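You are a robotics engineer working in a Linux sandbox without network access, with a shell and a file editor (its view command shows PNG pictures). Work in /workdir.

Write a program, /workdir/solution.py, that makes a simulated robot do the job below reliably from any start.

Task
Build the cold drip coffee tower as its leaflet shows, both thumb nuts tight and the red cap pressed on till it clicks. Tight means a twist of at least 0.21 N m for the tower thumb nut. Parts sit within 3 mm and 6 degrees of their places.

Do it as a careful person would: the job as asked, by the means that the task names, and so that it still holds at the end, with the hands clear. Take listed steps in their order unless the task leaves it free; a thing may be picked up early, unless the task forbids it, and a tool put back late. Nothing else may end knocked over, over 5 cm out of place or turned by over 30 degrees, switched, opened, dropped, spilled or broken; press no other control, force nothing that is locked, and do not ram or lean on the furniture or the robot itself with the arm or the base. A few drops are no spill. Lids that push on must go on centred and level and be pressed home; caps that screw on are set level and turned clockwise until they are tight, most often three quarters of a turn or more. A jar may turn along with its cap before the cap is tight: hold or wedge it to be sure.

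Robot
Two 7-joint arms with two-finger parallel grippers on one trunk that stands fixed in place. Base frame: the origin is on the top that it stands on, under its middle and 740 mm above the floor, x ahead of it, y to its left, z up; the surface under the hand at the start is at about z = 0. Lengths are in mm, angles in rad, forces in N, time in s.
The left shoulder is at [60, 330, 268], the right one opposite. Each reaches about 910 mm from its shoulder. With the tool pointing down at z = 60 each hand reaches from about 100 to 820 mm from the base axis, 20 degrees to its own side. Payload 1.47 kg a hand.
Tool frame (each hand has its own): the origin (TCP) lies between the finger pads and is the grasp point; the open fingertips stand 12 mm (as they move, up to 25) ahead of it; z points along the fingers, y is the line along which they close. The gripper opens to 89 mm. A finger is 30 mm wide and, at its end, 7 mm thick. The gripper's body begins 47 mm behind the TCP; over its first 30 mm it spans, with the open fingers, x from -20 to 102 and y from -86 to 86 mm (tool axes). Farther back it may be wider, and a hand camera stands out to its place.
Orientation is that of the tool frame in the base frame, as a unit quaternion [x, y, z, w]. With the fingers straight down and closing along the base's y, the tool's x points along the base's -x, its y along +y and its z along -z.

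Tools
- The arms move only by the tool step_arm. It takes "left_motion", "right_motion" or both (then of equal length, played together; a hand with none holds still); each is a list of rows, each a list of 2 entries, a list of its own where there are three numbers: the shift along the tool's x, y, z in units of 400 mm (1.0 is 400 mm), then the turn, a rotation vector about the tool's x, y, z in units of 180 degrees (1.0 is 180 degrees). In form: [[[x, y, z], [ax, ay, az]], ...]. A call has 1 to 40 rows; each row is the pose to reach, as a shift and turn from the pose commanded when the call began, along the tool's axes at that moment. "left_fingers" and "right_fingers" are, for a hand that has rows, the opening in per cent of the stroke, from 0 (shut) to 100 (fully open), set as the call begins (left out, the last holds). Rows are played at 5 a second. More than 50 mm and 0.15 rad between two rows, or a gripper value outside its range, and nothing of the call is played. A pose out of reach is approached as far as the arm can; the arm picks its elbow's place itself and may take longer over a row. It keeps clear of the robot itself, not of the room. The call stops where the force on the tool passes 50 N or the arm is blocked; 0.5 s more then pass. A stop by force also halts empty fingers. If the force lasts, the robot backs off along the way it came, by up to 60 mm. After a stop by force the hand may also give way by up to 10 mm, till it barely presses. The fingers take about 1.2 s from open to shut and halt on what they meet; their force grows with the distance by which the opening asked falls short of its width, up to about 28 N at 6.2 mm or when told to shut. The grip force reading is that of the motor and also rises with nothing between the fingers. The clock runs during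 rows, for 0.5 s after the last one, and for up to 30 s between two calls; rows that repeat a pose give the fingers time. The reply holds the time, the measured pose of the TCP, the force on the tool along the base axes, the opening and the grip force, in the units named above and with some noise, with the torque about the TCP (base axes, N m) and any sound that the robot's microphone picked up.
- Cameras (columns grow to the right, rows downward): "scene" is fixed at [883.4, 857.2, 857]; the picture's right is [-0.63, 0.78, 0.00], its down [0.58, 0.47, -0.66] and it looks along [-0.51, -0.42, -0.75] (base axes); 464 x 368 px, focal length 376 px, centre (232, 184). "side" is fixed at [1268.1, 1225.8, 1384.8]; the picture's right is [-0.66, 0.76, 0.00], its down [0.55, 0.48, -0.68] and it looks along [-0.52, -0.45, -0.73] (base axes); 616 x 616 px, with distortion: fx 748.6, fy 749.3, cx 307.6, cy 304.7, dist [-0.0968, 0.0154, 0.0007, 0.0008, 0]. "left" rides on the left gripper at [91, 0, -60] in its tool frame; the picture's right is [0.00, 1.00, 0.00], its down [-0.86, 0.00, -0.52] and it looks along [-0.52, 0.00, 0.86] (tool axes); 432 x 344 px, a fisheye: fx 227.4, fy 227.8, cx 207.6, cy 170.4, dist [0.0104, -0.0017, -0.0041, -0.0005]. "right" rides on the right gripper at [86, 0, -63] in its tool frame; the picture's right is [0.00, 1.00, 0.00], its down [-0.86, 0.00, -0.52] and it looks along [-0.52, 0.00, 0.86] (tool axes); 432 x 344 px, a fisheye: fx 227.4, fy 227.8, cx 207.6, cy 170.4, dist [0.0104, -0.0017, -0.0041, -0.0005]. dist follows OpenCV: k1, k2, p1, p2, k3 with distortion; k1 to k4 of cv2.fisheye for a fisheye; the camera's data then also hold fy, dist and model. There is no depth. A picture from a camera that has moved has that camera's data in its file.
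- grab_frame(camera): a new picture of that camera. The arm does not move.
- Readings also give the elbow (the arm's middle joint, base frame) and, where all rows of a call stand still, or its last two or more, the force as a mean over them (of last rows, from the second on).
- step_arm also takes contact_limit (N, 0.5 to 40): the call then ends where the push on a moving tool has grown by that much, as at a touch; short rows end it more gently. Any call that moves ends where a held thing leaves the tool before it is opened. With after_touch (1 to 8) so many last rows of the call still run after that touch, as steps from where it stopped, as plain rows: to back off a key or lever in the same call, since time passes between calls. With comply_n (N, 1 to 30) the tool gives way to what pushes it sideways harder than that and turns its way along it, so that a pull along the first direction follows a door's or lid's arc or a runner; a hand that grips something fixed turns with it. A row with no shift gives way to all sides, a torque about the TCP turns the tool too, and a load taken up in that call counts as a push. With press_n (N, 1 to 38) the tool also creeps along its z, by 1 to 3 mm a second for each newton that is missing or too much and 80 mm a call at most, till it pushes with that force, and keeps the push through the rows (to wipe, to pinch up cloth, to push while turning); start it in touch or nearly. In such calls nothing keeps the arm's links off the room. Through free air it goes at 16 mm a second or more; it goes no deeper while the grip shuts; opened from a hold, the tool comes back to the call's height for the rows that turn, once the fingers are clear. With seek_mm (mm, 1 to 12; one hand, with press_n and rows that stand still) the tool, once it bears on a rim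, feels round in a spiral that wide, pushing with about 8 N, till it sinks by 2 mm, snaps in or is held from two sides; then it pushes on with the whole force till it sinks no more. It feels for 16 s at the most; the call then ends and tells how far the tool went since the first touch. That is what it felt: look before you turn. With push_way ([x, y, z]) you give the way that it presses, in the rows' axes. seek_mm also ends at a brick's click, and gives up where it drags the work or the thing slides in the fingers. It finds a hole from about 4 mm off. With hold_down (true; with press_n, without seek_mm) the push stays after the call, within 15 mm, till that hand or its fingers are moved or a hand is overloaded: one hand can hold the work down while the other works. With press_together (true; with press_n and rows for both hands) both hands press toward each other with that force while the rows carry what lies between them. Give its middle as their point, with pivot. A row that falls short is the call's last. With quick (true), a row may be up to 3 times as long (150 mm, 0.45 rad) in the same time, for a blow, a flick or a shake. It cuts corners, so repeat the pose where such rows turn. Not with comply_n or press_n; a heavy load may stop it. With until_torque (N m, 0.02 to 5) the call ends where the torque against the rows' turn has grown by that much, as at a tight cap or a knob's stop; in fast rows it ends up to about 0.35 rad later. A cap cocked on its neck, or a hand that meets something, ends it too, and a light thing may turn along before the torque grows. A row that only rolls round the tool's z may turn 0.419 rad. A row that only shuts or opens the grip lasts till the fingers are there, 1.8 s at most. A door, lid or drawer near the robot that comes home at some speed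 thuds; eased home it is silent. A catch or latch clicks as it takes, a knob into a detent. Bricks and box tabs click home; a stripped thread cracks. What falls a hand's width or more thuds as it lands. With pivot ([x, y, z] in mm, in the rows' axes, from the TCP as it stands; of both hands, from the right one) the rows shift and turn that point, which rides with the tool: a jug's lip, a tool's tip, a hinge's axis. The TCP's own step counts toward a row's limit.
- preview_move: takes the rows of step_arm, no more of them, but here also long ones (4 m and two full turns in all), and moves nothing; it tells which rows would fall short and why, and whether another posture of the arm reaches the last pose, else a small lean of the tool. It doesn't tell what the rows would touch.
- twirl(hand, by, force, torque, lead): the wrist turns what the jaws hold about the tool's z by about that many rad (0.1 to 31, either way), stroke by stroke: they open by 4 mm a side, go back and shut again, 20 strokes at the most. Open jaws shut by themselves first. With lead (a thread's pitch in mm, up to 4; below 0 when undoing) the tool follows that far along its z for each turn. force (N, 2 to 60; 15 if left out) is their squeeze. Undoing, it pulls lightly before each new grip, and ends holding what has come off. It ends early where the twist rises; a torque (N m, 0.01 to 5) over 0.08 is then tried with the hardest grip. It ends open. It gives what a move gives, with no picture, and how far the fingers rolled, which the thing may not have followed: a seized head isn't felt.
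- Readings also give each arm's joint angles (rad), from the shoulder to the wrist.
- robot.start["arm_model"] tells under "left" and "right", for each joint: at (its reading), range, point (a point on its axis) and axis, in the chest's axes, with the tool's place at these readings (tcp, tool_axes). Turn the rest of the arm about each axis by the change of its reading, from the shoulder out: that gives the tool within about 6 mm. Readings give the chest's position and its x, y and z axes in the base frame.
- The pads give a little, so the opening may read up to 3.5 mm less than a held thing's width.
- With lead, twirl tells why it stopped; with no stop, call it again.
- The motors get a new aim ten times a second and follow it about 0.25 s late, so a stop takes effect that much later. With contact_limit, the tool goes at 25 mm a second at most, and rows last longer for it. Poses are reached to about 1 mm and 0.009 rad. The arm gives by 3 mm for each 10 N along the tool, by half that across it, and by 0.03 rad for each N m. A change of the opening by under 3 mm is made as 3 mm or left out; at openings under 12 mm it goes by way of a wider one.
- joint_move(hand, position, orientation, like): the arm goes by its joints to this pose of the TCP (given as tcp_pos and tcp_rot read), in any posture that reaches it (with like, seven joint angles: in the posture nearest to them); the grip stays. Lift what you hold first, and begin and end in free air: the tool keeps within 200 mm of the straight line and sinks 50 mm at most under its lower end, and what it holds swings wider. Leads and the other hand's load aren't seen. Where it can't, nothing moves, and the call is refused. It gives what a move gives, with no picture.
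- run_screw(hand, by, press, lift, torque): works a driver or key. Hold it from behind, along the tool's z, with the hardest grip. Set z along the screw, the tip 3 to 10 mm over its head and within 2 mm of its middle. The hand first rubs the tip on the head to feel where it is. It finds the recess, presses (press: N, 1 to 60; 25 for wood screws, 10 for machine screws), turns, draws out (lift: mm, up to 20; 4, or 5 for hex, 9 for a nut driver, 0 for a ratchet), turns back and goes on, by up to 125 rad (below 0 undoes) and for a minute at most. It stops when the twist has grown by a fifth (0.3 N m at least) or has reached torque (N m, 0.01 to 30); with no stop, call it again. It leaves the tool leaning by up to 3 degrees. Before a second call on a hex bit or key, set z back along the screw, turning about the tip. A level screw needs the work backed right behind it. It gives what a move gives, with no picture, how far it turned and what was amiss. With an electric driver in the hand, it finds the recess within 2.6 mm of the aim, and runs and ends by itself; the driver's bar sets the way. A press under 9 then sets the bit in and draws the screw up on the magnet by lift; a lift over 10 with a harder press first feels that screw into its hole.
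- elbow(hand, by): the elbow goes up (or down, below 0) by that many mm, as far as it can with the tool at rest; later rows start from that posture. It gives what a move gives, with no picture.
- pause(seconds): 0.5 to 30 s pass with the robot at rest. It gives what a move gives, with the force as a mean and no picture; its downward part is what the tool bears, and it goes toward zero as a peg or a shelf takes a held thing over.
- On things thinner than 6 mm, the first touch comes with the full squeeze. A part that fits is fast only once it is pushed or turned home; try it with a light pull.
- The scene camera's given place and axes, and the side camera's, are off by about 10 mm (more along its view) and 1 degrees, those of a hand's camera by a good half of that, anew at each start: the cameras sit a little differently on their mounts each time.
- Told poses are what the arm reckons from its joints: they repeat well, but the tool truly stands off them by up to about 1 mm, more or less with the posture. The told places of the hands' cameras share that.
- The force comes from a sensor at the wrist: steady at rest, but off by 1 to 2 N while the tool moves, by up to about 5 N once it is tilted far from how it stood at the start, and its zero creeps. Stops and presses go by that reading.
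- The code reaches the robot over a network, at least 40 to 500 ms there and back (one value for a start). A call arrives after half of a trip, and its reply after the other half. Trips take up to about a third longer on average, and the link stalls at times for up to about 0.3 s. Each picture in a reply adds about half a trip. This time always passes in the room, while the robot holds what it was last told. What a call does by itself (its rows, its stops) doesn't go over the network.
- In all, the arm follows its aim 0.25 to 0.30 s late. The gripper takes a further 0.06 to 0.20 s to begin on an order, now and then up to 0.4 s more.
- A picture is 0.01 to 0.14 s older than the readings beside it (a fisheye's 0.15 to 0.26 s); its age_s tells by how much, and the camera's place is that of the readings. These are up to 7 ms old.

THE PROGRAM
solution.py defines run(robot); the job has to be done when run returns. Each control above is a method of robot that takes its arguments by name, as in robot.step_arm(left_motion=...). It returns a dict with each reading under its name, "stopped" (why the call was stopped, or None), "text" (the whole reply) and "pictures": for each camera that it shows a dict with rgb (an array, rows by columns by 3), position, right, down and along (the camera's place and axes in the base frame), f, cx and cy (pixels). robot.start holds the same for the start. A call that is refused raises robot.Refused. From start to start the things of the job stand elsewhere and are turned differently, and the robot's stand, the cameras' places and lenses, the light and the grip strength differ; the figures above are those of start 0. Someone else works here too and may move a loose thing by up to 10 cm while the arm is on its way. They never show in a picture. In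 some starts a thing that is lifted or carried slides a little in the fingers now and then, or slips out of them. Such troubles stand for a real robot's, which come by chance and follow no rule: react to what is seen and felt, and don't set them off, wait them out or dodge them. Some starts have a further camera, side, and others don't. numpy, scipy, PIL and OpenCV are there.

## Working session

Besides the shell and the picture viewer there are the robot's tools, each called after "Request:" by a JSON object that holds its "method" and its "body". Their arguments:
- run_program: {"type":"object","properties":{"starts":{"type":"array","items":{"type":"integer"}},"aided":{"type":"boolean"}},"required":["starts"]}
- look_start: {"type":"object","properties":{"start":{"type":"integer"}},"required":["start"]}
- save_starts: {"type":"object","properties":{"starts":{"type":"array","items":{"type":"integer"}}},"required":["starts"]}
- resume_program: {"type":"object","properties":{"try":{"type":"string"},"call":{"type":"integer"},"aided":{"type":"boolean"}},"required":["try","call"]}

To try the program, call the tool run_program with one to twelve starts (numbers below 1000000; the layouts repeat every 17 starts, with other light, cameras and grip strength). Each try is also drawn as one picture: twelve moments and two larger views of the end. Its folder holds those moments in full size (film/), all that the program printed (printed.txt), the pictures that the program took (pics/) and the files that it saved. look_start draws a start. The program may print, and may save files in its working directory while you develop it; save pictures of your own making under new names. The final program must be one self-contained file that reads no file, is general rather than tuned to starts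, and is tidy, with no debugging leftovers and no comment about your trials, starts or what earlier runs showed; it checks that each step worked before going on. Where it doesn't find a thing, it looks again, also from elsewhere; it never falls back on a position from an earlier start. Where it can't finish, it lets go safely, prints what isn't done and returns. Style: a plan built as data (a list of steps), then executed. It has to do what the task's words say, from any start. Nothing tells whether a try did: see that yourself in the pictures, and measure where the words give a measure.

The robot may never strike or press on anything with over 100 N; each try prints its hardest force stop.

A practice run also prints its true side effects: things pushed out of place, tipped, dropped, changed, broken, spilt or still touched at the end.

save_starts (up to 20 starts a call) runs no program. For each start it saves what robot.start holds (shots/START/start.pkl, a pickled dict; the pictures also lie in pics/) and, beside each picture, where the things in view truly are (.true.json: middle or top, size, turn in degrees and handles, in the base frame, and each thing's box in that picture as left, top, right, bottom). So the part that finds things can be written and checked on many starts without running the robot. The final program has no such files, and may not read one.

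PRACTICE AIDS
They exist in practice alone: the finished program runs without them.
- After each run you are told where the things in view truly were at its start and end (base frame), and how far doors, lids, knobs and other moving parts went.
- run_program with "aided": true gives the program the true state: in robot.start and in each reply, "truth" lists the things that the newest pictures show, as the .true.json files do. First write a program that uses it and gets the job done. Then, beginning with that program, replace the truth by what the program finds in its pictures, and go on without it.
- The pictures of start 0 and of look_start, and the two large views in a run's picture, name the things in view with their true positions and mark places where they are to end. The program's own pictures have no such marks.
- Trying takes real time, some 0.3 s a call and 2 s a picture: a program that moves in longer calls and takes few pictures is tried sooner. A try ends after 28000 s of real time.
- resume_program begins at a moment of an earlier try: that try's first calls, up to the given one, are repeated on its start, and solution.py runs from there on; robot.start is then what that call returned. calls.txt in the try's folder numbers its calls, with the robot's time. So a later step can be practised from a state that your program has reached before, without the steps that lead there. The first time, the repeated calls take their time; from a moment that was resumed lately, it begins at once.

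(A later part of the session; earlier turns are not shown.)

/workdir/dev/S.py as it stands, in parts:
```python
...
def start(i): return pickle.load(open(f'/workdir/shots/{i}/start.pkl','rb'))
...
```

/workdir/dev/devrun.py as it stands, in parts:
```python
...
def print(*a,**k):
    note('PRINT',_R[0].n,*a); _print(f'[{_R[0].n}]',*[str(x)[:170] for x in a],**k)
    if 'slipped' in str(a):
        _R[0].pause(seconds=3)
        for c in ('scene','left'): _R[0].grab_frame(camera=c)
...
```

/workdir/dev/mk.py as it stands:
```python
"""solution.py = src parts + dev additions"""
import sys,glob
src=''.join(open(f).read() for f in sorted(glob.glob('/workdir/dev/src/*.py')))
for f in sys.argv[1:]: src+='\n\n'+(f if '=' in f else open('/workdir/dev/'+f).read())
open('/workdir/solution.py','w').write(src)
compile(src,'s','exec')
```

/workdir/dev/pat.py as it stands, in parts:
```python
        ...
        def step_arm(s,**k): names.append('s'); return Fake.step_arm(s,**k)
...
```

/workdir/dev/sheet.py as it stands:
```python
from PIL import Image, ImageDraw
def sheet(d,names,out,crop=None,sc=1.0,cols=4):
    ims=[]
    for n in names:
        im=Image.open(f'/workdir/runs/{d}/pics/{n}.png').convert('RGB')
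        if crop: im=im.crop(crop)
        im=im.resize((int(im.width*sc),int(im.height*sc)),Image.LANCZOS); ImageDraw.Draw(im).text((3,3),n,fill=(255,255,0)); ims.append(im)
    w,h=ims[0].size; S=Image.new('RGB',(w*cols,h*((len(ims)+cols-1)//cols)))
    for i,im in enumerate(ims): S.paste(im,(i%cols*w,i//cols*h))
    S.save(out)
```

```bash
cd /workdir && python dev/mk.py && md5sum solution.py && ls runs/058_start356/pics | sed -n 1,12p | tr '\n' ' '; echo; cat runs/058_start356/pics/200_left.json 2>/dev/null | head -c 900; echo; grep -n -A12 "set the spreader" runs/059_start356/notes.txt | cut -c1-200 | head -40; cat dev/src/30_see.py
```

```text
35150adbcfaec7471b8ad74a8a1a56c3  solution.py
000_left.json 000_left.png 000_right.json 000_right.png 000_scene.json 000_scene.png 000_side.json 000_side.png 006_right.json 006_right.png 010_right.json 010_right.png 
{"position": [250.2, 363.0, 274.1], "right": [0.9957, -0.0932, 0.0002], "down": [-0.0896, -0.957, 0.2759], "along": [-0.0255, -0.2748, -0.9612], "f": 227.4, "cx": 207.6, "cy": 170.4, "fy": 227.8, "dist": [0.0104, -0.0017, -0.0041, -0.0005], "model": "fisheye", "age_s": 0.185}
41:== 144 253s set the spreader
42-   157 confirm left err [ 0.9  0.9 -0. ] true z 0.0 tilt 0
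43-   159 confirm left err [0.5 0.9 0.4] true z 0.0 tilt 0
44-   165 carry left [ 0.5 -0.4  0.   2.5  2.9 -1.1 -1. ]
45-   167 sight_load 0.52 hold [-1.1 -0.1 27. ] tilt 1.0 err [0.4 0.6 0.8] true z 178.0 tilt 0
46-   167 sight place-base [ 0.1 -0.2  0. ] base err [ 0.3  0.8 -0.2] true z 0.0 tilt 0
47-   169 sight_load 0.47 hold [-1.2 -0.  27. ] tilt 0.6 err [-0.4  0.1  1.1] true z 163.0 tilt 1
48-   169 sight place-base [ 0. -0.  0.] base err [0.5 0.8 0.1] true z 0.0 tilt 0
49-   171 lower 0.8 F [-0.7  0.2  0.4]
50-   174 inspect spreader 0.56 seen-thought [0.6 0.3 1. ] err [0.1 0.2 1. ] true z 140.0 tilt 0
51-== 174 307s set the sleeve on one post
52-   185 confirm left err [ 0.3  0.  -0. ] true z 0.0 tilt 0
53-   187 confirm left err [-0.2  0.1 -0.1] true z 0.0 tilt 0
# ---------------------------------------------------------------- pictures and edge fitting

@dataclass(eq=False)
class Thing:
    kind: str
    pose: Pose
    shape: Shape = None

    def __post_init__(self):
        self.shape = self.shape or SHAPES[self.kind]


@dataclass(eq=False)
class Mount:
    """How a camera sits on its hand, as told and as found, and the colour that it gives the table top."""
    told: Pose
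    pose: Pose
    paint: np.ndarray = None


def told_pose(picture):
    axes = np.stack([picture[key] for key in ("right", "down", "along")], 1)
    return Pose(np.array(picture["position"], float), Rotation.from_matrix(axes).as_matrix())


class View:
    """A picture; pose is that of the hand that carries the camera, and opening that of its fingers."""

    def __init__(self, picture, mount, pose=ORIGIN, opening=None):
        self.mount, self.pose, self.opening = mount, pose, opening
        self.lens = {key: value for key, value in picture.items() if key != "rgb"}
        self.rgb = np.asarray(picture["rgb"], np.float32)
        self.size = np.array(self.rgb.shape[1::-1])
        mix = np.array([[0.33, 1.1, 0.7], [0.45, -1.1, 0.7], [0.22, 0.0, -1.4]], np.float32)
        self.tones = cv2.GaussianBlur(self.rgb @ mix / np.percentile(self.rgb, 70), (0, 0), 0.6)

    @property
    def camera(self):
        return self.pose @ self.mount.pose

    def project(self, points):
        x, y, z = np.moveaxis(self.camera.inv()(points), -1, 0)
        lens, k = self.lens, self.lens.get("dist", np.zeros(5))
        if lens.get("model") == "fisheye":
            r = np.hypot(x, y) + 1e-9
            theta = np.arctan2(r, z)
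            scale = theta * np.polyval([*k[3::-1], 1], theta ** 2) / r
            u, v = x * scale, y * scale
            wild = theta > 1.06
        else:
            x, y = x / np.maximum(z, 1), y / np.maximum(z, 1)
            r2 = x ** 2 + y ** 2
            scale = np.polyval([k[4], k[1], k[0], 1], r2)
            u = x * scale + 2 * k[2] * x * y + k[3] * (r2 + 2 * x ** 2)
            v = y * scale + 2 * k[3] * x * y + k[2] * (r2 + 2 * y ** 2)
            wild = r2 > 2.5
        return np.stack([lens["f"] * u + lens["cx"] + 1e4 * wild, lens.get("fy", lens["f"]) * v + lens["cy"]], -1)

    def inside(self, pixels, border=2):
        return ((pixels >= border) & (pixels <= self.size - 1 - border)).all(-1)

    def hidden(self, points, things):
        eye = self.camera.p
        solids = [(thing.shape, thing.pose) for thing in things]
        if self.opening is not None:
            solids.append((hand_shape(self.opening), self.pose))
        hidden = np.zeros(len(points), bool)
        for shape, pose in solids:
            back = pose.inv()
            hidden |= blocked(shape, back(points), back(eye))
        return hidden


def sample(image, pixels, smooth=cv2.INTER_LINEAR):
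    flat = pixels.reshape(-1, 2).astype(np.float32)
    padded = np.resize(flat, (len(flat) // 1024 + 1, 1024, 2))
    values = cv2.remap(image, padded, None, smooth, borderMode=cv2.BORDER_REPLICATE)
    return values.reshape(-1, *image.shape[2:])[:len(flat)].reshape(*pixels.shape[:-1], *image.shape[2:])


@dataclass
class Edges:
    """The visible edge points of one thing in one view, and where the picture shows them."""
    view: View
    thing: Thing
    points: np.ndarray
    normals: np.ndarray
    numbers: np.ndarray
    sorts: np.ndarray
    found: np.ndarray = None
    weights: np.ndarray = None

    @property
    def worth(self):
        return np.where(self.sorts == CREASE, 0.5, 1)

    def pixels(self, shift=0.0):
        return self.view.project(self.thing.pose(self.points) + shift)

    def contrast(self, pixels):
        def tones(across):
            return sample(self.view.tones, pixels + across * self.normals)

        step = np.linalg.norm(tones(0.7) - tones(-0.7), axis=-1)
        if not (self.sorts == BAND).any():
            return step
        ridge = 2 * tones(0)[..., 0] - tones(1.5)[..., 0] - tones(-1.5)[..., 0]
        return np.where(self.sorts == BAND, np.maximum(ridge, 0), step)

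    def search(self, span):
        """Finds, across each edge point, the nearest clear step in the picture."""
        pixels, offsets = self.pixels(), np.arange(-span - 0.5, span + 0.6, 0.5)
        steps = self.contrast(pixels + offsets[:, None, None] * self.normals)
        before, middle, after = steps[:-2], steps[1:-1], steps[2:]
        merit = middle * ((middle > before) & (middle >= after)) / (1 + (offsets[1:-1, None] / (0.6 * span)) ** 2)
        best, each = merit.argmax(0), np.arange(len(pixels))
        before, middle, after = before[best, each], middle[best, each], after[best, each]
        offset = offsets[1:-1][best] + 0.25 * (after - before) / np.maximum(2 * middle - before - after, 1e-6)
        self.found = pixels + np.clip(offset, -span, span)[:, None] * self.normals
        self.weights = (merit[best, each] > 0) * middle ** 2 / (middle ** 2 + 0.08 ** 2) * self.worth
        return self

    def misses(self, shift=0.0):
        return ((self.pixels(shift) - self.found) * self.normals).sum(-1)


def edges_of(view, thing, others=(), every=2.0):
    eye = thing.pose.inv()(view.camera.p)
    points, along, numbers, sorts = edge_points(thing.shape, eye, every * np.linalg.norm(eye) / view.lens["f"])
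    placed = thing.pose(points)
    pixels = view.project(placed)
    run = view.project(thing.pose(points + 0.5 * along)) - pixels
    keep = view.inside(pixels, 4)
    keep[keep] = ~view.hidden(placed[keep], [thing, *(other for other in others if other is not thing)])
    return Edges(view, thing, points[keep], unit(run[keep, ::-1] * [1, -1]), numbers[keep], sorts[keep])


def nudged(pose, step):
    """A pose shifted along, and turned about, its own axes."""
    return pose @ Pose(np.asarray(step[:3], float), turn(step[3:]))


def adjust(edges, spreads, homes, cut):
    """One robust least-squares step. spreads: how far the pose of each thing, mount or view may stray from home."""
    slots = {key: np.arange(6 * k, 6 * k + 6) for k, key in enumerate(spreads)}
    prior = 1 / np.maximum(np.concatenate(list(spreads.values())), 1e-6) ** 2
    strays = [homes[key].inv() @ key.pose for key in spreads]
    normal, pull = np.diag(prior), prior * np.concatenate([np.r_[s.p, turn_of(s.R)] for s in strays])
    for e in edges:
        miss, placed = e.misses(), e.thing.pose(e.points)
        slope = (e.misses(0.05 * np.eye(3)[:, None]) - miss).T / 0.05
        movers = [(key, frame, sign) for key, frame, sign in
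                  ((e.thing, e.thing.pose, 1), (e.view.mount, e.view.camera, -1), (e.view, e.view.pose, -1)) if key in slots]
        jacobian = np.hstack([sign * np.hstack([slope @ frame.R, np.cross(placed - frame.p, slope) @ frame.R])
                              for _, frame, sign in movers])
        slot = np.concatenate([slots[key] for key, _, _ in movers])
        weight = e.weights * np.maximum(1 - (miss / cut) ** 2, 0) ** 2 / 1.5 ** 2
        normal[np.ix_(slot, slot)] += jacobian.T @ (weight[:, None] * jacobian)
        pull[slot] += jacobian.T @ (weight * miss)
    step = -np.linalg.solve(normal, pull)
    for key, slot in slots.items():
        key.pose = nudged(key.pose, step[slot])
    return normal


def fit(pairs, spreads, others=(), spans=(4, 2.5, 1.5, 1.5), homes=None):
    """Moves things (and camera mounts) until their edges lie on those of the pictures; pairs are (view, thing)."""
    homes = {key: key.pose for key in spreads} | (homes or {})
    for span in spans:
        edges = [e.search(span) for e in (edges_of(view, thing, others) for view, thing in pairs) if len(e.points) > 5]
        for cut in (1.5 * span, span, 0.8 * span):
            adjust(edges, spreads, homes, cut)
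    return edges


def agreement(edges):
    """The share of a fitted thing's edges that the pictures bear out."""
    borne = [e.weights * np.exp(-(e.misses() / 0.8) ** 2) for e in edges]
    return sum(b.sum() for b in borne) / (sum(e.worth.sum() for e in edges) + 5)


def best_fit(views, kind, poses, spread, others, spans=(4, 2.5, 1.5, 1.5)):
    """Fits a part from each of several poses; gives the best agreement and the pose that has it."""
    trials = [Thing(kind, pose) for pose in poses]
    scores = [agreement(fit([(view, trial) for view in views], {trial: spread}, others, spans)) for trial in trials]
    return max(scores), trials[np.argmax(scores)].pose


def finger_edges(views, blur=0.01):
    """The edges of the open fingers, on a picture made of the lightest background that the views have."""
    rgb = cv2.GaussianBlur(np.max([view.rgb for view in views if view.opening > WIDEST - 1], 0), (0, 0), blur)
    view = View(views[0].lens | {"rgb": rgb}, views[0].mount)
    points, along, numbers, _ = edge_points(FINGER_EDGES, view.camera.p, 0.5)
    run = view.project(points + 0.5 * along) - view.project(points)
    fingers = Thing("fingers", ORIGIN, FINGER_EDGES)
    return Edges(view, fingers, points, unit(run[:, ::-1] * [1, -1]), numbers, np.full(len(points), OUTLINE))


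def standing(thing, stray):
    """How far a thing that rests on the table may stray from its pose in a fit."""
    vertical = np.abs(thing.pose.R[2]) > 0.7
    turns = thing.kind in ("base", "shelf") or not vertical[2]
    return np.r_[np.where(vertical, 0.3, stray), vertical * turns * stray / 100]


MOUNT_SPREAD = np.array([6, 6, 12, 0.012, 0.012, 0.012])


def place_camera(views):
    """Finds roughly how a camera sits on its hand, from where it shows the open fingers."""
    mount = views[0].mount
    edges = finger_edges(views, 2.5)
    across, along = np.arange(-16.0, 17, 2), np.arange(-36.0, 37, 2)
    shifts = np.array(list(itertools.product(across, across, along))) @ mount.pose.R.T
    merit = [edges.contrast(edges.pixels(-some[:, None])).sum(1) for some in np.array_split(shifts, 12)]
    mount.pose = mount.pose.shifted(shifts[np.concatenate(merit).argmax()])
    for span in (5, 3):
        edges = [finger_edges(views).search(span)]
        for cut in (1.5 * span, span, 0.8 * span):
            adjust(edges, {mount: MOUNT_SPREAD * [1, 1, 1, 0.2, 0.2, 0.2]}, {mount: mount.told}, cut)


def calibrate(views, things, spans=(4, 2.5, 1.5, 1.5)):
    """Refines a camera's mount and the things' places together, from the open fingers and from several sides."""
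    mount = views[0].mount
    spreads = {thing: standing(thing, 30) for thing in things} | {view: np.repeat([0.4, 0.0012], 3) for view in views}
    homes = {key: key.pose for key in spreads} | {mount: mount.told}
    for span in spans:
        edges = [edges_of(view, thing, things) for view in views for thing in things
                 if np.linalg.norm(thing.pose.p - view.camera.p) < 750]
        edges = [e.search(span) for e in edges + [finger_edges(views)] if len(e.points) > 10]
        for cut in (1.5 * span, span, 0.8 * span):
            adjust(edges, spreads | {mount: MOUNT_SPREAD}, homes, cut)
```

```bash
cd /workdir && cat > solution.py <<'E'
import numpy as np
def show(r,tag):
    print(tag,r.get('stopped'),r.get('left_tcp_pos'),r.get('left_tcp_rot'),r.get('left_contact_force'),r.get('left_opening'))
    for t in r.get('truth',[]):
        if any(k in t['name'] for k in('spreader','cup','sieve','base')): print('   ',t['name'],t['centre'],t['tilt'],t['foot_top_z'])
def run(robot):
    show(robot.start,'start')
    show(robot.grab_frame(camera='left'),'held')
    z=[[0,0,0],[0,0,0]]
    show(robot.step_arm(left_motion=[z]*3,left_fingers=68),'open')
    show(robot.step_arm(left_motion=[[[0,0,-k*8/400],[0,0,0]] for k in (1,2,3,3,3)]),'up')
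    show(robot.grab_frame(camera='left'),'after')
E
for n in 189 192 198 200 205; do echo -n "$n "; cut -c1-160 runs/058_start356/pics/${n}_left.json; echo; done
```

```text
189 {"position": [378.1, 153.9, 136.8], "right": [0.8651, -0.5016, 0.0013], "down": [-0.4803, -0.8276, 0.2905], "along": [-0.1446, -0.252, -0.9569], "f": 227.4, "cx

192 {"position": [377.6, 154.8, 110.2], "right": [0.8652, -0.5014, 0.0015], "down": [-0.4802, -0.8277, 0.2903], "along": [-0.1444, -0.2519, -0.957], "f": 227.4, "cx

198 {"position": [249.4, 364.3, 287.9], "right": [0.9957, -0.0932, 0.0046], "down": [-0.0906, -0.9533, 0.2883], "along": [-0.0224, -0.2874, -0.9575], "f": 227.4, "c

200 {"position": [250.2, 363.0, 274.1], "right": [0.9957, -0.0932, 0.0002], "down": [-0.0896, -0.957, 0.2759], "along": [-0.0255, -0.2748, -0.9612], "f": 227.4, "cx

205 {"position": [249.7, 363.2, 276.2], "right": [0.9957, -0.0929, 0.0007], "down": [-0.0896, -0.957, 0.2761], "along": [-0.025, -0.275, -0.9611], "f": 227.4, "cx":
```

Request:
{"method": "resume_program", "body": {"try": "058_start356", "call": 202, "aided": true}}

```text
start 356: the program ran to its end; ended at 367 s after 4 calls; force stops 0; side effects: none; picture: runs/060_start356/film.png
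truly, at the start (base frame, mm): drip tower base middle [244.0, 301.0, 106.0], turned -80.0 degrees; amber carafe middle [494.0, 345.0, 33.0], turned -90.0 degrees; tower shelf middle [218.0, 19.0, 6.0], turned -110.0 degrees; white filter cup middle [425.0, 207.0, 27.0], turned 38.0 degrees; stemmed sieve middle [455.0, 100.0, 32.0], turned -122.0 degrees; black drip spreader middle [346.0, 99.0, 8.0], turned 26.0 degrees; brass post sleeve middle [540.0, 68.0, 33.0], turned 136.0 degrees; brass post sleeve middle [505.0, 545.0, 33.0], turned 56.0 degrees; tower shelf middle [346.0, 713.0, 6.0], turned 130.0 degrees; clear water jar middle [413.0, 545.0, 34.0], turned 94.0 degrees; drip valve middle [322.0, 515.0, 44.0], turned 117.0 degrees; wooden jar lid middle [415.0, 309.0, 8.0], turned -168.0 degrees; tower thumb nut middle [513.0, 265.0, 8.0], turned 77.0 degrees; tower thumb nut middle [387.0, 427.0, 8.0], turned -83.0 degrees; red valve cap middle [522.0, 433.0, 8.0], turned 19.0 degrees; cold drip tower leaflet middle [27.0, 636.0, 133.0], turned 88.0 degrees
truly, at the end (base frame, mm): drip tower base middle [244.0, 301.0, 106.0], turned -80.0 degrees; amber carafe middle [245.0, 302.0, 53.0], turned -50.0 degrees; tower shelf middle [244.0, 302.0, 112.0], turned -80.0 degrees; white filter cup middle [245.0, 302.0, 119.0], turned 2.0 degrees; stemmed sieve middle [245.0, 301.0, 128.0], turned -97.0 degrees; black drip spreader middle [245.0, 302.0, 148.0], turned 51.0 degrees; brass post sleeve middle [540.0, 68.0, 33.0], turned 136.0 degrees; brass post sleeve middle [256.0, 232.0, 151.0], turned -12.0 degrees; tower shelf middle [346.0, 713.0, 6.0], turned 130.0 degrees; clear water jar middle [413.0, 545.0, 34.0], turned 94.0 degrees; drip valve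 middle [322.0, 515.0, 44.0], turned 117.0 degrees; wooden jar lid middle [415.0, 309.0, 8.0], turned -168.0 degrees; tower thumb nut middle [513.0, 265.0, 8.0], turned 77.0 degrees; tower thumb nut middle [387.0, 427.0, 8.0], turned -83.0 degrees; red valve cap middle [522.0, 433.0, 8.0], turned 19.0 degrees
start stopped in row 34 (left hand): the force on the tool changed by as much as was asked; the commanded pose now lies on the row's line, as far along as the tool got [256.7, 231.1, 190.4] [0.763, -0.647, 0.0, 0.001] [-0.3, 0.2, 0.4] 20.0
    drip tower base [244.0, 301.0, 106.0] 0 [0.0, 212.0]
    white filter cup [245.0, 302.0, 119.0] 0 [92.0, 146.0]
    stemmed sieve [245.0, 301.0, 128.0] 0 [96.0, 160.0]
    black drip spreader [245.0, 302.0, 148.0] 0 [140.0, 155.0]
held None None None None None
    drip tower base [244.0, 301.0, 106.0] 0 [0.0, 212.0]
    white filter cup [245.0, 302.0, 119.0] 0 [92.0, 146.0]
    stemmed sieve [245.0, 301.0, 128.0] 0 [96.0, 160.0]
    black drip spreader [245.0, 302.0, 148.0] 0 [140.0, 155.0]
open None [256.7, 231.1, 190.3] [0.763, -0.647, 0.0, 0.001] [-0.2, 0.1, 0.3] 60.0
    drip tower base [244.0, 301.0, 106.0] 0 [0.0, 212.0]
    white filter cup [245.0, 302.0, 119.0] 0 [92.0, 146.0]
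    stemmed sieve [245.0, 301.0, 128.0] 0 [96.0, 160.0]
    black drip spreader [245.0, 302.0, 148.0] 0 [140.0, 155.0]
up None [256.1, 231.2, 214.4] [0.763, -0.647, 0.0, 0.001] [0.0, -0.1, 0.1] 60.0
    drip tower base [244.0, 301.0, 106.0] 0 [0.0, 212.0]
    white filter cup [245.0, 302.0, 119.0] 0 [92.0, 146.0]
    stemmed sieve [245.0, 301.0, 128.0] 0 [96.0, 160.0]
    black drip spreader [245.0, 302.0, 148.0] 0 [140.0, 155.0]
after None None None None None
    drip tower base [244.0, 301.0, 106.0] 0 [0.0, 212.0]
    white filter cup [245.0, 302.0, 119.0] 0 [92.0, 146.0]
    stemmed sieve [245.0, 301.0, 128.0] 0 [96.0, 160.0]
    black drip spreader [245.0, 302.0, 148.0] 0 [140.0, 155.0]
```

```bash
cd /workdir && python dev/mk.py && awk 'NR>=203 && NR<=245' runs/058_start356/calls.txt | tr '\n' ';'; echo; for n in 234 236 241 252 254 257 270 272 278; do echo -n "$n "; cut -c1-150 runs/058_start356/pics/${n}_left.json; done; ls runs/058_start356/film; cd dev; python -c "
from sheet import *
sheet('058_start356',['241_left','252_left','257_left','270_left','272_left','278_left'],'/tmp/a.png',None,1.05,3)"; cat src/40_space.py
```

```text
203 364.7 s step_arm;204 366.4 s step_arm;205 366.6 s grab_frame;206 373.0 s step_arm;207 374.1 s joint_move;208 375.4 s joint_move;209 376.7 s joint_move;210 378.0 s joint_move;211 379.3 s joint_move;212 380.6 s joint_move;213 382.0 s joint_move;214 383.5 s step_arm;215 383.7 s grab_frame;216 386.1 s step_arm;217 386.3 s grab_frame;218 388.8 s step_arm;219 391.2 s step_arm;220 391.4 s grab_frame;221 392.9 s step_arm;222 398.2 s step_arm;223 399.9 s step_arm;224 400.9 s joint_move;225 402.1 s joint_move;226 403.0 s joint_move;227 404.1 s joint_move;228 405.1 s joint_move;229 406.2 s joint_move;230 409.1 s step_arm;231 410.3 s pause;232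 410.5 s grab_frame;233 413.1 s step_arm;234 413.2 s grab_frame;235 414.5 s step_arm;236 422.0 s step_arm;237 423.7 s step_arm;238 425.4 s step_arm;239 425.6 s grab_frame;240 429.5 s step_arm;241 431.0 s joint_move;242 432.4 s joint_move;243 433.9 s joint_move;244 435.3 s joint_move;245 436.7 s joint_move;
234 {"position": [270.0, 148.1, 366.0], "right": [-0.9864, -0.1646, 0.0015], "down": [-0.1403, 0.8451, 0.5159], "along": [-0.0862, 0.5086, -0.8566], "f": 
236 {"position": [271.5, 147.5, 351.9], "right": [-0.985, -0.173, 0.0017], "down": [-0.1473, 0.8441, 0.5157], "along": [-0.0906, 0.5077, -0.8567], "f": 22
241 {"position": [270.3, 146.9, 278.4], "right": [-0.9864, -0.1641, 0.0014], "down": [-0.1398, 0.845, 0.5163], "along": [-0.0859, 0.5091, -0.8564], "f": 2
252 {"position": [511.2, 14.0, 279.1], "right": [-0.8683, 0.496, 0.0028], "down": [0.4755, 0.831, 0.2885], "along": [0.1408, 0.2519, -0.9575], "f": 227.4,
254 {"position": [510.3, 14.6, 190.3], "right": [-0.8686, 0.4954, 0.0028], "down": [0.4752, 0.8314, 0.2881], "along": [0.1404, 0.2515, -0.9576], "f": 227.
257 {"position": [509.9, 14.5, 154.9], "right": [-0.8683, 0.496, 0.0032], "down": [0.4758, 0.831, 0.2882], "along": [0.1402, 0.2517, -0.9576], "f": 227.4,
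270 {"position": [242.5, 309.3, 384.2], "right": [-0.9863, -0.1651, -0.0003], "down": [-0.158, 0.9436, 0.2908], "along": [-0.0477, 0.2869, -0.9568], "f": 
272 {"position": [243.4, 310.9, 371.1], "right": [-0.9862, -0.1652, 0.006], "down": [-0.1567, 0.9458, 0.2847], "along": [-0.0527, 0.2797, -0.9587], "f": 2
278 {"position": [243.2, 310.5, 297.6], "right": [-0.985, -0.1725, 0.0057], "down": [-0.1637, 0.9441, 0.2863], "along": [-0.0548, 0.2811, -0.9581], "f": 2
00_0s.png
01_37s.png
02_84s.png
03_135s.png
04_199s.png
05_278s.png
06_393s.png
07_543s.png
08_707s.png
09_877s.png
10_1029s.png
11_1159s.png
# ---------------------------------------------------------------- free space and paths

FAR = 60.0
LINK_MARGIN = 18.0
OWN_MARGIN = 30.0
TRAVEL_MARGIN = 18.0
LEEWAY = 5.0
JOINT_COST = np.array([1.0, 1.2, 0.8, 0.8, 0.6, 0.6, 0.25])
DICE = np.random.default_rng(0)


def block(x, y, z0, z1, radius=0.0, half=(0.0, 0.0), yaw=0.0, skin=0.0, bore=0.0):
    """An upright box with rounded corners: a cylinder if it has no sides, a ball if it is all skin."""
    return [x, y, np.cos(yaw), np.sin(yaw), *half, radius, z0, z1, skin, radius - bore if bore else 1e4]


def ball_blocks(balls, extra=0.0):
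    return [block(x, y, z, z, skin=r + extra) for x, y, z, r in balls]


def thing_balls(thing):
    """Balls that cover a part, in its own axes."""
    balls = []
    for x, z0, z1, _, radius in thing.shape.tubes:
        layers = int(np.ceil((z1 - z0) / 12))
        half = (z1 - z0) / layers / 2
        for z in z0 + half * (2 * np.arange(layers) + 1):
            if radius < 16:
                balls.append((x, 0, z, np.hypot(radius, half)))
            else:
                balls += [(*([x, 0, z] + (radius - 7) * heading(a)), 10) for a in np.arange(10) * np.pi / 5]
    return np.array(balls + [(*np.mean(box, 0), 14) for box in thing.shape.boxes])


def laden_balls(opening, part, hold):
    """Balls of a hand and of the part that it holds, in tool axes."""
    held = thing_balls(part)
    return np.vstack([hand_balls(opening), np.column_stack([hold(held[:, :3]), held[:, 3]])])


def thing_blocks(thing):
    pose = thing.pose
    if pose.tilt > 0.1:
        balls = thing_balls(thing)
        return ball_blocks(np.column_stack([pose(balls[:, :3]), balls[:, 3]]), -2)
    z = pose.p[2]
    blocks = [block(*pose([x, 0, 0])[:2], z + z0, z + z1, radius, bore=bore)
              for x, z0, z1, bore, radius in thing.shape.tubes]
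    return blocks + [block(*pose(np.add(low, high) / 2)[:2], z + low[2], z + high[2], 0, np.subtract(high, low)[:2] / 2,
                           pose.yaw) for low, high in thing.shape.boxes]


def distances(points, blocks):
    x, y, cos, sin, half_u, half_v, radius, z0, z1, skin, wall = blocks.T
    dx, dy, z = points[..., :1] - x, points[..., 1:2] - y, points[..., 2:3]
    u, v = np.abs(dx * cos + dy * sin) - half_u, np.abs(dy * cos - dx * sin) - half_v
    side = np.hypot(np.maximum(u, 0), np.maximum(v, 0)) + np.minimum(np.maximum(u, v), 0) - radius
    side, height = np.maximum(side, -side - wall), np.maximum(z - z1, z0 - z)
    return np.hypot(np.maximum(side, 0), np.maximum(height, 0)) + np.minimum(np.maximum(side, height), 0) - skin


def gaps(balls, blocks):
    """For each set of balls, its least distance from the blocks (FAR at most)."""
    balls, blocks = np.asarray(balls, np.float32), np.asarray(blocks, np.float32).reshape(-1, 11)
    middle = balls[..., :3].mean(-2, keepdims=True)
    extent = (np.linalg.norm(balls[..., :3] - middle, axis=-1) + balls[..., 3]).max(-1)
    near = (distances(middle, blocks)[:, 0] < extent[:, None] + FAR).any(0)
    return (distances(balls, blocks[near]) - balls[..., 3:]).min((-2, -1), initial=FAR)


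def hand_gaps(poses, balls, blocks):
    return gaps([np.column_stack([pose(balls[:, :3]), balls[:, 3]]) for pose in poses], blocks)


class Space:
    """The joint angles at which one arm is clear of the blocks and of itself; close: the hand may touch the blocks."""

    def __init__(self, chain, hand, blocks, close=False):
        bare, load = np.split(hand, [len(hand_balls(0))])
        self.bulk = np.vstack([bare[bare[:, 3] > 6], load - [0, 0, 0, OWN_MARGIN - 12]])
        self.chain, self.hand, self.close = chain, self.bulk if close else np.vstack([self.bulk, hand]), close
        x, y, z = chain.shoulder
        self.blocks, self.leeway = np.array(blocks), LEEWAY
        self.column = np.array([block(x, y, 0, 25, 66), block(x, y, 25, z, 52)])

    def spare(self, q):
        """By how many mm each posture is clear beyond the margins."""
        links, hand = self.chain.balls(np.atleast_2d(q), self.hand)
        inner, outer = links[:, :10], np.concatenate([links[:, -4:], hand[:, :len(self.bulk)]], 1)
        apart = np.linalg.norm(inner[:, :, None, :3] - outer[:, None, :, :3], axis=-1)
        own = np.minimum((apart - inner[:, :, None, 3] - outer[:, None, :, 3]).min((1, 2)), gaps(outer, self.column))
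        spare = np.minimum(gaps(links[:, 2:], self.blocks) - LINK_MARGIN, own - OWN_MARGIN)
        return spare if self.close else np.minimum(spare, gaps(hand[:, len(self.bulk):], self.blocks) - TRAVEL_MARGIN)

    def admits(self, q):
        return (self.spare(q) > -self.leeway) & (self.chain.slack(q) > 0)

    def track(self, q, poses):
        """The postures along a run of tool poses, as far as the arm can follow it and stays clear."""
        postures = self.chain.follow(q, poses)
        return postures[np.cumprod(self.admits(postures)) > 0] if len(postures) else postures

    def swivel(self, a, b, pose):
        """Small steps from one posture to another with the tool at rest, or None."""
        count = int(np.abs(b - a) @ JOINT_COST / 0.35) + 1
        way = [a]
        for left in range(count, 0, -1):
            way += list(self.track(way[-1] + (b - way[-1]) / left, [pose]))
        steps = np.abs(np.diff(way, axis=0)) @ JOINT_COST
        return way if len(way) > count and steps.max() < 0.6 and np.abs(way)[:, 1].min() > PLUMB else None

    def passes(self, a, b, floor=0.0):
        count = int(np.abs(b - a) @ [600, 600, 400, 500, 300, 300, 110] / 22) + 4
        q = np.linspace(a, b, count)
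        return all(self.spare(q[k::4]).min() >= floor for k in (2, 0, 1, 3))

    def freed(self, q, along):
        """A clear posture near this one, reached by sliding across the direction of travel; or None."""
        for _ in range(20):
            q = np.clip(q, self.chain.low + 0.03, self.chain.high - 0.03)
            spare, *nudged = self.spare(q + 0.02 * np.eye(8, 7, -1))
            if spare > 3:
                return q
            slope = (np.array(nudged) - spare) / 0.02
            push = slope / JOINT_COST ** 2
            push -= along * (push @ along)
            push *= (9 - spare) / max(push @ slope, 1e-6)
            q = q + push * 0.25 / max(np.abs(push) @ JOINT_COST, 0.25)
        return None

    def bent(self, a, b, floor, depth, via=None):
        """Waypoints of the line from a to b, bent out of what is in its way at the worst place or at via; or None."""
        if via is None:
            if self.passes(a, b, floor):
                return [a, b]
            line = np.linspace(a, b, 14)[2:-2]
            via = line[self.spare(line).argmin()]
        via = self.freed(via, unit(b - a)) if depth else None
        first = via is not None and self.bent(a, via, floor, depth - 1)
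        second = first and self.bent(via, b, floor, depth - 1)
        return first + second[1:] if second else None

    def path(self, start, goal):
        """Waypoints from start to goal, by the direct line or else by a chance detour; or None."""
        floor = min(self.spare([start, goal]).min() - 1, 0)
        detours = [start + DICE.uniform(0.2, 0.8) * (goal - start) + DICE.normal(size=7) * size
                   for size in np.linspace(0.2, 1, 60)]
        way = next(filter(None, (self.bent(start, goal, floor, 5, via) for via in [None] + detours)), None)
        return way and self.shortened(way, floor)

    def shortened(self, way, floor):
        for _ in range(3):
            k = 1
            while k < len(way) - 1:
                before, after = way[k - 1], way[k + 1]
                if self.passes(before, after, floor):
                    del way[k]
                    continue
                nearer = (2 * way[k] + before + after) / 4
                if self.spare(nearer)[0] > 0 and self.passes(before, nearer, floor) and self.passes(nearer, after, floor):
                    way[k] = nearer
                k += 1
        return way
```

View /tmp/a.png

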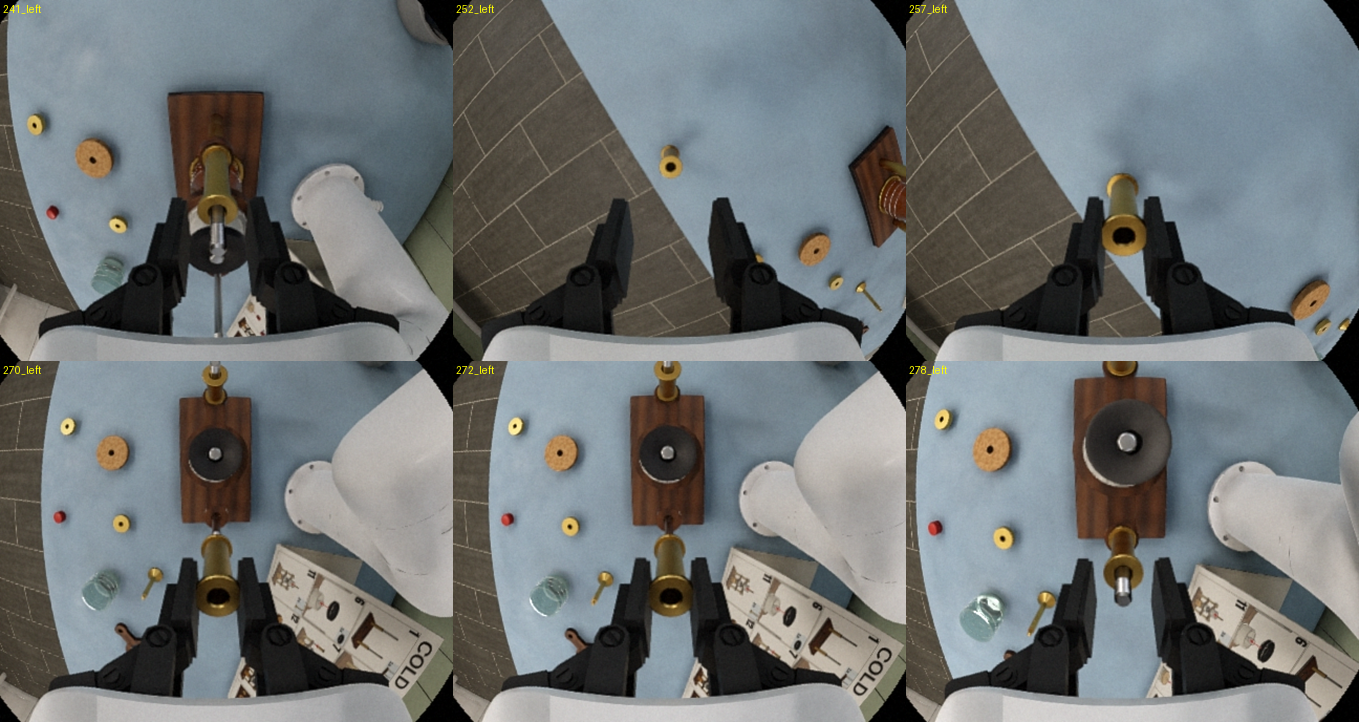

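```bash
cd /workdir && cat > solution.py <<'E'
import numpy as np
def show(r,tag):
    print(tag,r.get('stopped'),r.get('left_tcp_pos'),r.get('left_tcp_rot'),r.get('left_contact_force'),r.get('left_moment'),r.get('left_opening'),r.get('heard'),r.get('left_joint angles'),r.get('left_elbow'))
    for t in r.get('truth',[]):
        if any(k in t['name'] for k in('spreader','cup','sleeve','base')): print('   ',t['name'],t['centre'],t['yaw'],t['tilt'],t['foot_top_z'])
def run(robot):
    print(robot.start['text'][:1500])
    show(robot.start,'start')
    show(robot.grab_frame(camera='left'),'held')
    robot.grab_frame(camera='scene')
    try: robot.grab_frame(camera='side')
    except Exception as e: print(e)
    z=[[0,0,0],[0,0,0]]
    show(robot.step_arm(left_motion=[z]*2,left_fingers=33),'open')
    show(robot.grab_frame(camera='left'),'after')
E
```

```text
(no output)
```

Request:
{"method": "resume_program", "body": {"try": "058_start356", "call": 236, "aided": true}}

```text
start 356: the program ran to its end; ended at 425 s after 5 calls; force stops 0; side effects: none; picture: runs/061_start356/film.png
truly, at the start (base frame, mm): drip tower base middle [244.0, 301.0, 106.0], turned -80.0 degrees; amber carafe middle [494.0, 345.0, 33.0], turned -90.0 degrees; tower shelf middle [218.0, 19.0, 6.0], turned -110.0 degrees; white filter cup middle [425.0, 207.0, 27.0], turned 38.0 degrees; stemmed sieve middle [455.0, 100.0, 32.0], turned -122.0 degrees; black drip spreader middle [346.0, 99.0, 8.0], turned 26.0 degrees; brass post sleeve middle [540.0, 68.0, 33.0], turned 136.0 degrees; brass post sleeve middle [505.0, 545.0, 33.0], turned 56.0 degrees; tower shelf middle [346.0, 713.0, 6.0], turned 130.0 degrees; clear water jar middle [413.0, 545.0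, 34.0], turned 94.0 degrees; drip valve middle [322.0, 515.0, 44.0], turned 117.0 degrees; wooden jar lid middle [415.0, 309.0, 8.0], turned -168.0 degrees; tower thumb nut middle [513.0, 265.0, 8.0], turned 77.0 degrees; tower thumb nut middle [387.0, 427.0, 8.0], turned -83.0 degrees; red valve cap middle [522.0, 433.0, 8.0], turned 19.0 degrees; cold drip tower leaflet middle [27.0, 636.0, 133.0], turned 88.0 degrees
truly, at the end (base frame, mm): drip tower base middle [245.0, 301.0, 106.0], turned -80.0 degrees; amber carafe middle [245.0, 302.0, 53.0], turned -50.0 degrees; tower shelf middle [245.0, 301.0, 112.0], turned -80.0 degrees; white filter cup middle [244.0, 300.0, 119.0], turned -2.0 degrees; stemmed sieve middle [242.0, 300.0, 128.0], turned -100.0 degrees; black drip spreader middle [240.0, 299.0, 152.0], turned 34.0 degrees; brass post sleeve middle [232.0, 370.0, 151.0], turned 167.0 degrees; brass post sleeve middle [256.0, 232.0, 151.0], turned -171.0 degrees; tower shelf middle [346.0, 713.0, 6.0], turned 130.0 degrees; clear water jar middle [413.0, 545.0, 34.0], turned 94.0 degrees; drip valve middle [322.0, 515.0, 44.0], turned 117.0 degrees; wooden jar lid middle [415.0, 309.0, 8.0], turned -168.0 degrees; tower thumb nut middle [513.0, 265.0, 8.0], turned 77.0 degrees; tower thumb nut middle [387.0, 427.0, 8.0], turned -83.0 degrees; red valve cap middle [522.0, 433.0, 8.0], turned 19.0 degrees; cold drip tower leaflet middle [27.0, 636.0, 133.0], turned 88.0 degrees
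0]
right_contact_force: [0.2, 0.1, 0.1]
right_moment: [-0.01, 0.02, -0.02]
right_opening: 20.8
right_gripper_force: 0.0
right_joint angles: [-1.026, -0.227, 0.023, 1.58, 0.007, 1.784, -0.005]
right_elbow: [53.2, -317.1, 565.0]
left joints allow a turn about the tool's z of: [1.222, -2.094]
chest position: [-0.2, -0.1, 268.1]
chest axes: [[1.0, 0.0, 0.0], [0.0, 1.0, 0.0], [0.0, 0.0, 1.0]]
stopped in row 34 (left hand): the force on the tool changed by as much as was asked; the commanded pose now lies on the row's line, as far along as the tool got
start stopped in row 34 (left hand): the force on the tool changed by as much as was asked; the commanded pose now lies on the row's line, as far along as the tool got [231.3, 376.8, 190.6] [0.76, -0.638, 0.095, 0.084] [0.0, 0.1, 0.4] [0.0, 0.03, -0.01] 20.0 None [-0.965, -1.117, 0.316, 2.887, 0.475, 1.532, -2.306] [-64.0, 122.1, 440.9]
    drip tower base [245.0, 301.0, 106.0] -80.0 0 [0.0, 212.0]
    white filter cup [244.0, 300.0, 119.0] -2.0 0 [92.0, 146.0]
    black drip spreader [240.0, 299.0, 152.0] 33.0 11 [139.0, 165.0]
    brass post sleeve [232.0, 370.0, 151.0] 167.0 0 [118.0, 184.0]
    brass post sleeve [256.0, 232.0, 151.0] -171.0 0 [118.0, 184.0]
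held None None None None None None None None None
    drip tower base [245.0, 301.0, 106.0] -80.0 0 [0.0, 212.0]
    white filter cup [244.0, 300.0, 119.0] -2.0 0 [92.0, 146.0]
    black drip spreader [240.0, 299.0, 152.0] 33.0 11 [139.0, 165.0]
    brass post sleeve [232.0, 370.0, 151.0] 167.0 0 [118.0, 184.0]
    brass post sleeve [256.0, 232.0, 151.0] -171.0 0 [118.0, 184.0]
open None [231.3, 376.8, 190.5] [0.76, -0.638, 0.095, 0.084] [0.3, 0.1, 0.0] [-0.01, 0.03, -0.01] 29.5 None [-0.965, -1.115, 0.316, 2.887, 0.475, 1.532, -2.306] [-63.9, 121.9, 442.0]
    drip tower base [245.0, 301.0, 106.0] -80.0 0 [0.0, 212.0]
    white filter cup [244.0, 300.0, 119.0] -2.0 0 [92.0, 146.0]
    black drip spreader [240.0, 299.0, 152.0] 34.0 11 [139.0, 165.0]
    brass post sleeve [232.0, 370.0, 151.0] 167.0 0 [118.0, 184.0]
    brass post sleeve [256.0, 232.0, 151.0] -171.0 0 [118.0, 184.0]
after None None None None None None None None None
    drip tower base [245.0, 301.0, 106.0] -80.0 0 [0.0, 212.0]
    white filter cup [244.0, 300.0, 119.0] -2.0 0 [92.0, 146.0]
    black drip spreader [240.0, 299.0, 152.0] 34.0 11 [139.0, 165.0]
    brass post sleeve [232.0, 370.0, 151.0] 167.0 0 [118.0, 184.0]
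    brass post sleeve [256.0, 232.0, 151.0] -171.0 0 [118.0, 184.0]
```

```bash
cd /workdir && cat > solution.py <<'E'
import numpy as np
from scipy.spatial.transform import Rotation
def show(r,tag):
    if 'left_tcp_pos' in r: print(tag,r['time_s'],(r.get('stopped') or '')[:18],r.get('left_tcp_pos'),r.get('left_contact_force'),r.get('left_moment'),r.get('left_opening'),r.get('heard'))
    else: print('     ',[(t['name'][-6:],t['centre'],t['yaw'],t['tilt']) for t in r.get('truth',[]) if any(k in t['name'] for k in('spreader','sleeve','base'))])
def run(robot):
    show(robot.start,'start')
    R=Rotation.from_quat(robot.start['left_tcp_rot']).as_matrix()
    hs=[96.0]
    slow=[(98,89),(7,-3)]
    while hs[-1]>-3: hs.append(hs[-1]-(1.4 if any(h+3>hs[-1]>l for h,l in slow) else 4))
    at=0
    for end in (3,6,12,18,24,28,31,len(hs)-1):
        rows=[[list(R.T@np.array([0,0,h-hs[at]])/400),[0,0,0]] for h in hs[at+1:end+1]]
        r=robot.step_arm(left_motion=rows,contact_limit=4); show(r,f'{hs[end]:.0f}'); show(robot.grab_frame(camera='left'),'')
        at=end
        if r['stopped']: break
E
```

```text
(no output)
```

Request:
{"method": "resume_program", "body": {"try": "058_start356", "call": 235, "aided": true}}

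```text
start 356: the program ran to its end; ended at 429 s after 16 calls; force stops 0; side effects: ct sleeve is still touched; picture: runs/062_start356/film.png
truly, at the start (base frame, mm): drip tower base middle [244.0, 301.0, 106.0], turned -80.0 degrees; amber carafe middle [494.0, 345.0, 33.0], turned -90.0 degrees; tower shelf middle [218.0, 19.0, 6.0], turned -110.0 degrees; white filter cup middle [425.0, 207.0, 27.0], turned 38.0 degrees; stemmed sieve middle [455.0, 100.0, 32.0], turned -122.0 degrees; black drip spreader middle [346.0, 99.0, 8.0], turned 26.0 degrees; brass post sleeve middle [540.0, 68.0, 33.0], turned 136.0 degrees; brass post sleeve middle [505.0, 545.0, 33.0], turned 56.0 degrees; tower shelf middle [346.0, 713.0, 6.0], turned 130.0 degrees; clear water jar middle [413.0, 545.0, 34.0], turned 94.0 degrees; drip valve middle [322.0, 515.0, 44.0], turned 117.0 degrees; wooden jar lid middle [415.0, 309.0, 8.0], turned -168.0 degrees; tower thumb nut middle [513.0, 265.0, 8.0], turned 77.0 degrees; tower thumb nut middle [387.0, 427.0, 8.0], turned -83.0 degrees; red valve cap middle [522.0, 433.0, 8.0], turned 19.0 degrees; cold drip tower leaflet middle [27.0, 636.0, 133.0], turned 88.0 degrees
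truly, at the end (base frame, mm): drip tower base middle [244.0, 301.0, 106.0], turned -80.0 degrees; amber carafe middle [245.0, 302.0, 53.0], turned -50.0 degrees; tower shelf middle [244.0, 302.0, 112.0], turned -80.0 degrees; white filter cup middle [245.0, 302.0, 119.0], turned 2.0 degrees; stemmed sieve middle [245.0, 301.0, 128.0], turned -97.0 degrees; black drip spreader middle [245.0, 302.0, 148.0], turned 51.0 degrees; brass post sleeve middle [233.0, 371.0, 151.0], turned 166.0 degrees; brass post sleeve middle [256.0, 232.0, 151.0], turned -12.0 degrees; tower shelf middle [346.0, 713.0, 6.0], turned 130.0 degrees; clear water jar middle [413.0, 545.0, 34.0], turned 94.0 degrees; drip valve middle [322.0, 515.0, 44.0], turned 117.0 degrees; wooden jar lid middle [415.0, 309.0, 8.0], turned -168.0 degrees; tower thumb nut middle [513.0, 265.0, 8.0], turned 77.0 degrees; tower thumb nut middle [387.0, 427.0, 8.0], turned -83.0 degrees; red valve cap middle [522.0, 433.0, 8.0], turned 19.0 degrees; cold drip tower leaflet middle [27.0, 636.0, 133.0], turned 88.0 degrees
start 414.5  [231.3, 376.3, 286.8] [0.2, 0.0, -0.9] [0.0, 0.01, -0.01] 20.0 None
92 415.8  [231.4, 376.4, 282.8] [0.0, 0.3, -1.0] [-0.04, 0.0, -0.01] 20.0 None
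      [('r base', [244.0, 301.0, 106.0], -80.0, 0), ('reader', [245.0, 302.0, 148.0], 51.0, 0), ('sleeve', [232.0, 370.0, 243.0], 166.0, 1), ('sleeve', [256.0, 232.0, 151.0], -12.0, 0)]
85 417.4  [231.2, 376.4, 275.3] [0.0, 0.2, -1.0] [-0.02, -0.01, 0.0] 20.0 None
      [('r base', [244.0, 301.0, 106.0], -80.0, 0), ('reader', [245.0, 302.0, 148.0], 51.0, 0), ('sleeve', [232.0, 370.0, 236.0], 166.0, 0), ('sleeve', [256.0, 232.0, 151.0], -12.0, 0)]
61 419.6  [231.4, 376.6, 251.3] [0.2, 0.0, -0.9] [0.0, 0.02, -0.01] 20.0 None
      [('r base', [244.0, 301.0, 106.0], -80.0, 0), ('reader', [245.0, 302.0, 148.0], 51.0, 0), ('sleeve', [232.0, 370.0, 212.0], 166.0, 0), ('sleeve', [256.0, 232.0, 151.0], -12.0, 0)]
37 421.8  [231.5, 377.1, 227.8] [0.3, 0.1, -0.9] [-0.02, 0.02, -0.02] 20.0 None
      [('r base', [244.0, 301.0, 106.0], -80.0, 0), ('reader', [245.0, 302.0, 148.0], 51.0, 0), ('sleeve', [233.0, 370.0, 188.0], 166.0, 0), ('sleeve', [256.0, 232.0, 151.0], -12.0, 0)]
13 424.0  [231.6, 376.6, 203.4] [0.4, 0.0, -0.8] [0.0, 0.04, -0.01] 20.0 None
      [('r base', [244.0, 301.0, 106.0], -80.0, 0), ('reader', [245.0, 302.0, 148.0], 51.0, 0), ('sleeve', [233.0, 370.0, 164.0], 166.0, 0), ('sleeve', [256.0, 232.0, 151.0], -12.0, 0)]
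5 425.9  [231.8, 376.8, 195.5] [0.0, 0.1, -0.7] [-0.01, -0.01, 0.0] 20.0 None
      [('r base', [244.0, 301.0, 106.0], -80.0, 0), ('reader', [245.0, 302.0, 148.0], 51.0, 0), ('sleeve', [233.0, 370.0, 156.0], 166.0, 0), ('sleeve', [256.0, 232.0, 151.0], -12.0, 0)]
1 427.5  [231.6, 376.9, 191.0] [0.0, -0.1, -0.9] [0.01, -0.01, 0.0] 20.0 None
      [('r base', [244.0, 301.0, 106.0], -80.0, 0), ('reader', [245.0, 302.0, 148.0], 51.0, 0), ('sleeve', [233.0, 370.0, 151.0], 166.0, 0), ('sleeve', [256.0, 232.0, 151.0], -12.0, 0)]
-4 429.1 stopped in row 3 ( [231.8, 377.0, 190.5] [-0.1, -0.1, 0.1] [0.0, 0.0, 0.0] 20.0 None
      [('r base', [244.0, 301.0, 106.0], -80.0, 0), ('reader', [245.0, 302.0, 148.0], 51.0, 0), ('sleeve', [233.0, 371.0, 151.0], 166.0, 0), ('sleeve', [256.0, 232.0, 151.0], -12.0, 0)]
```

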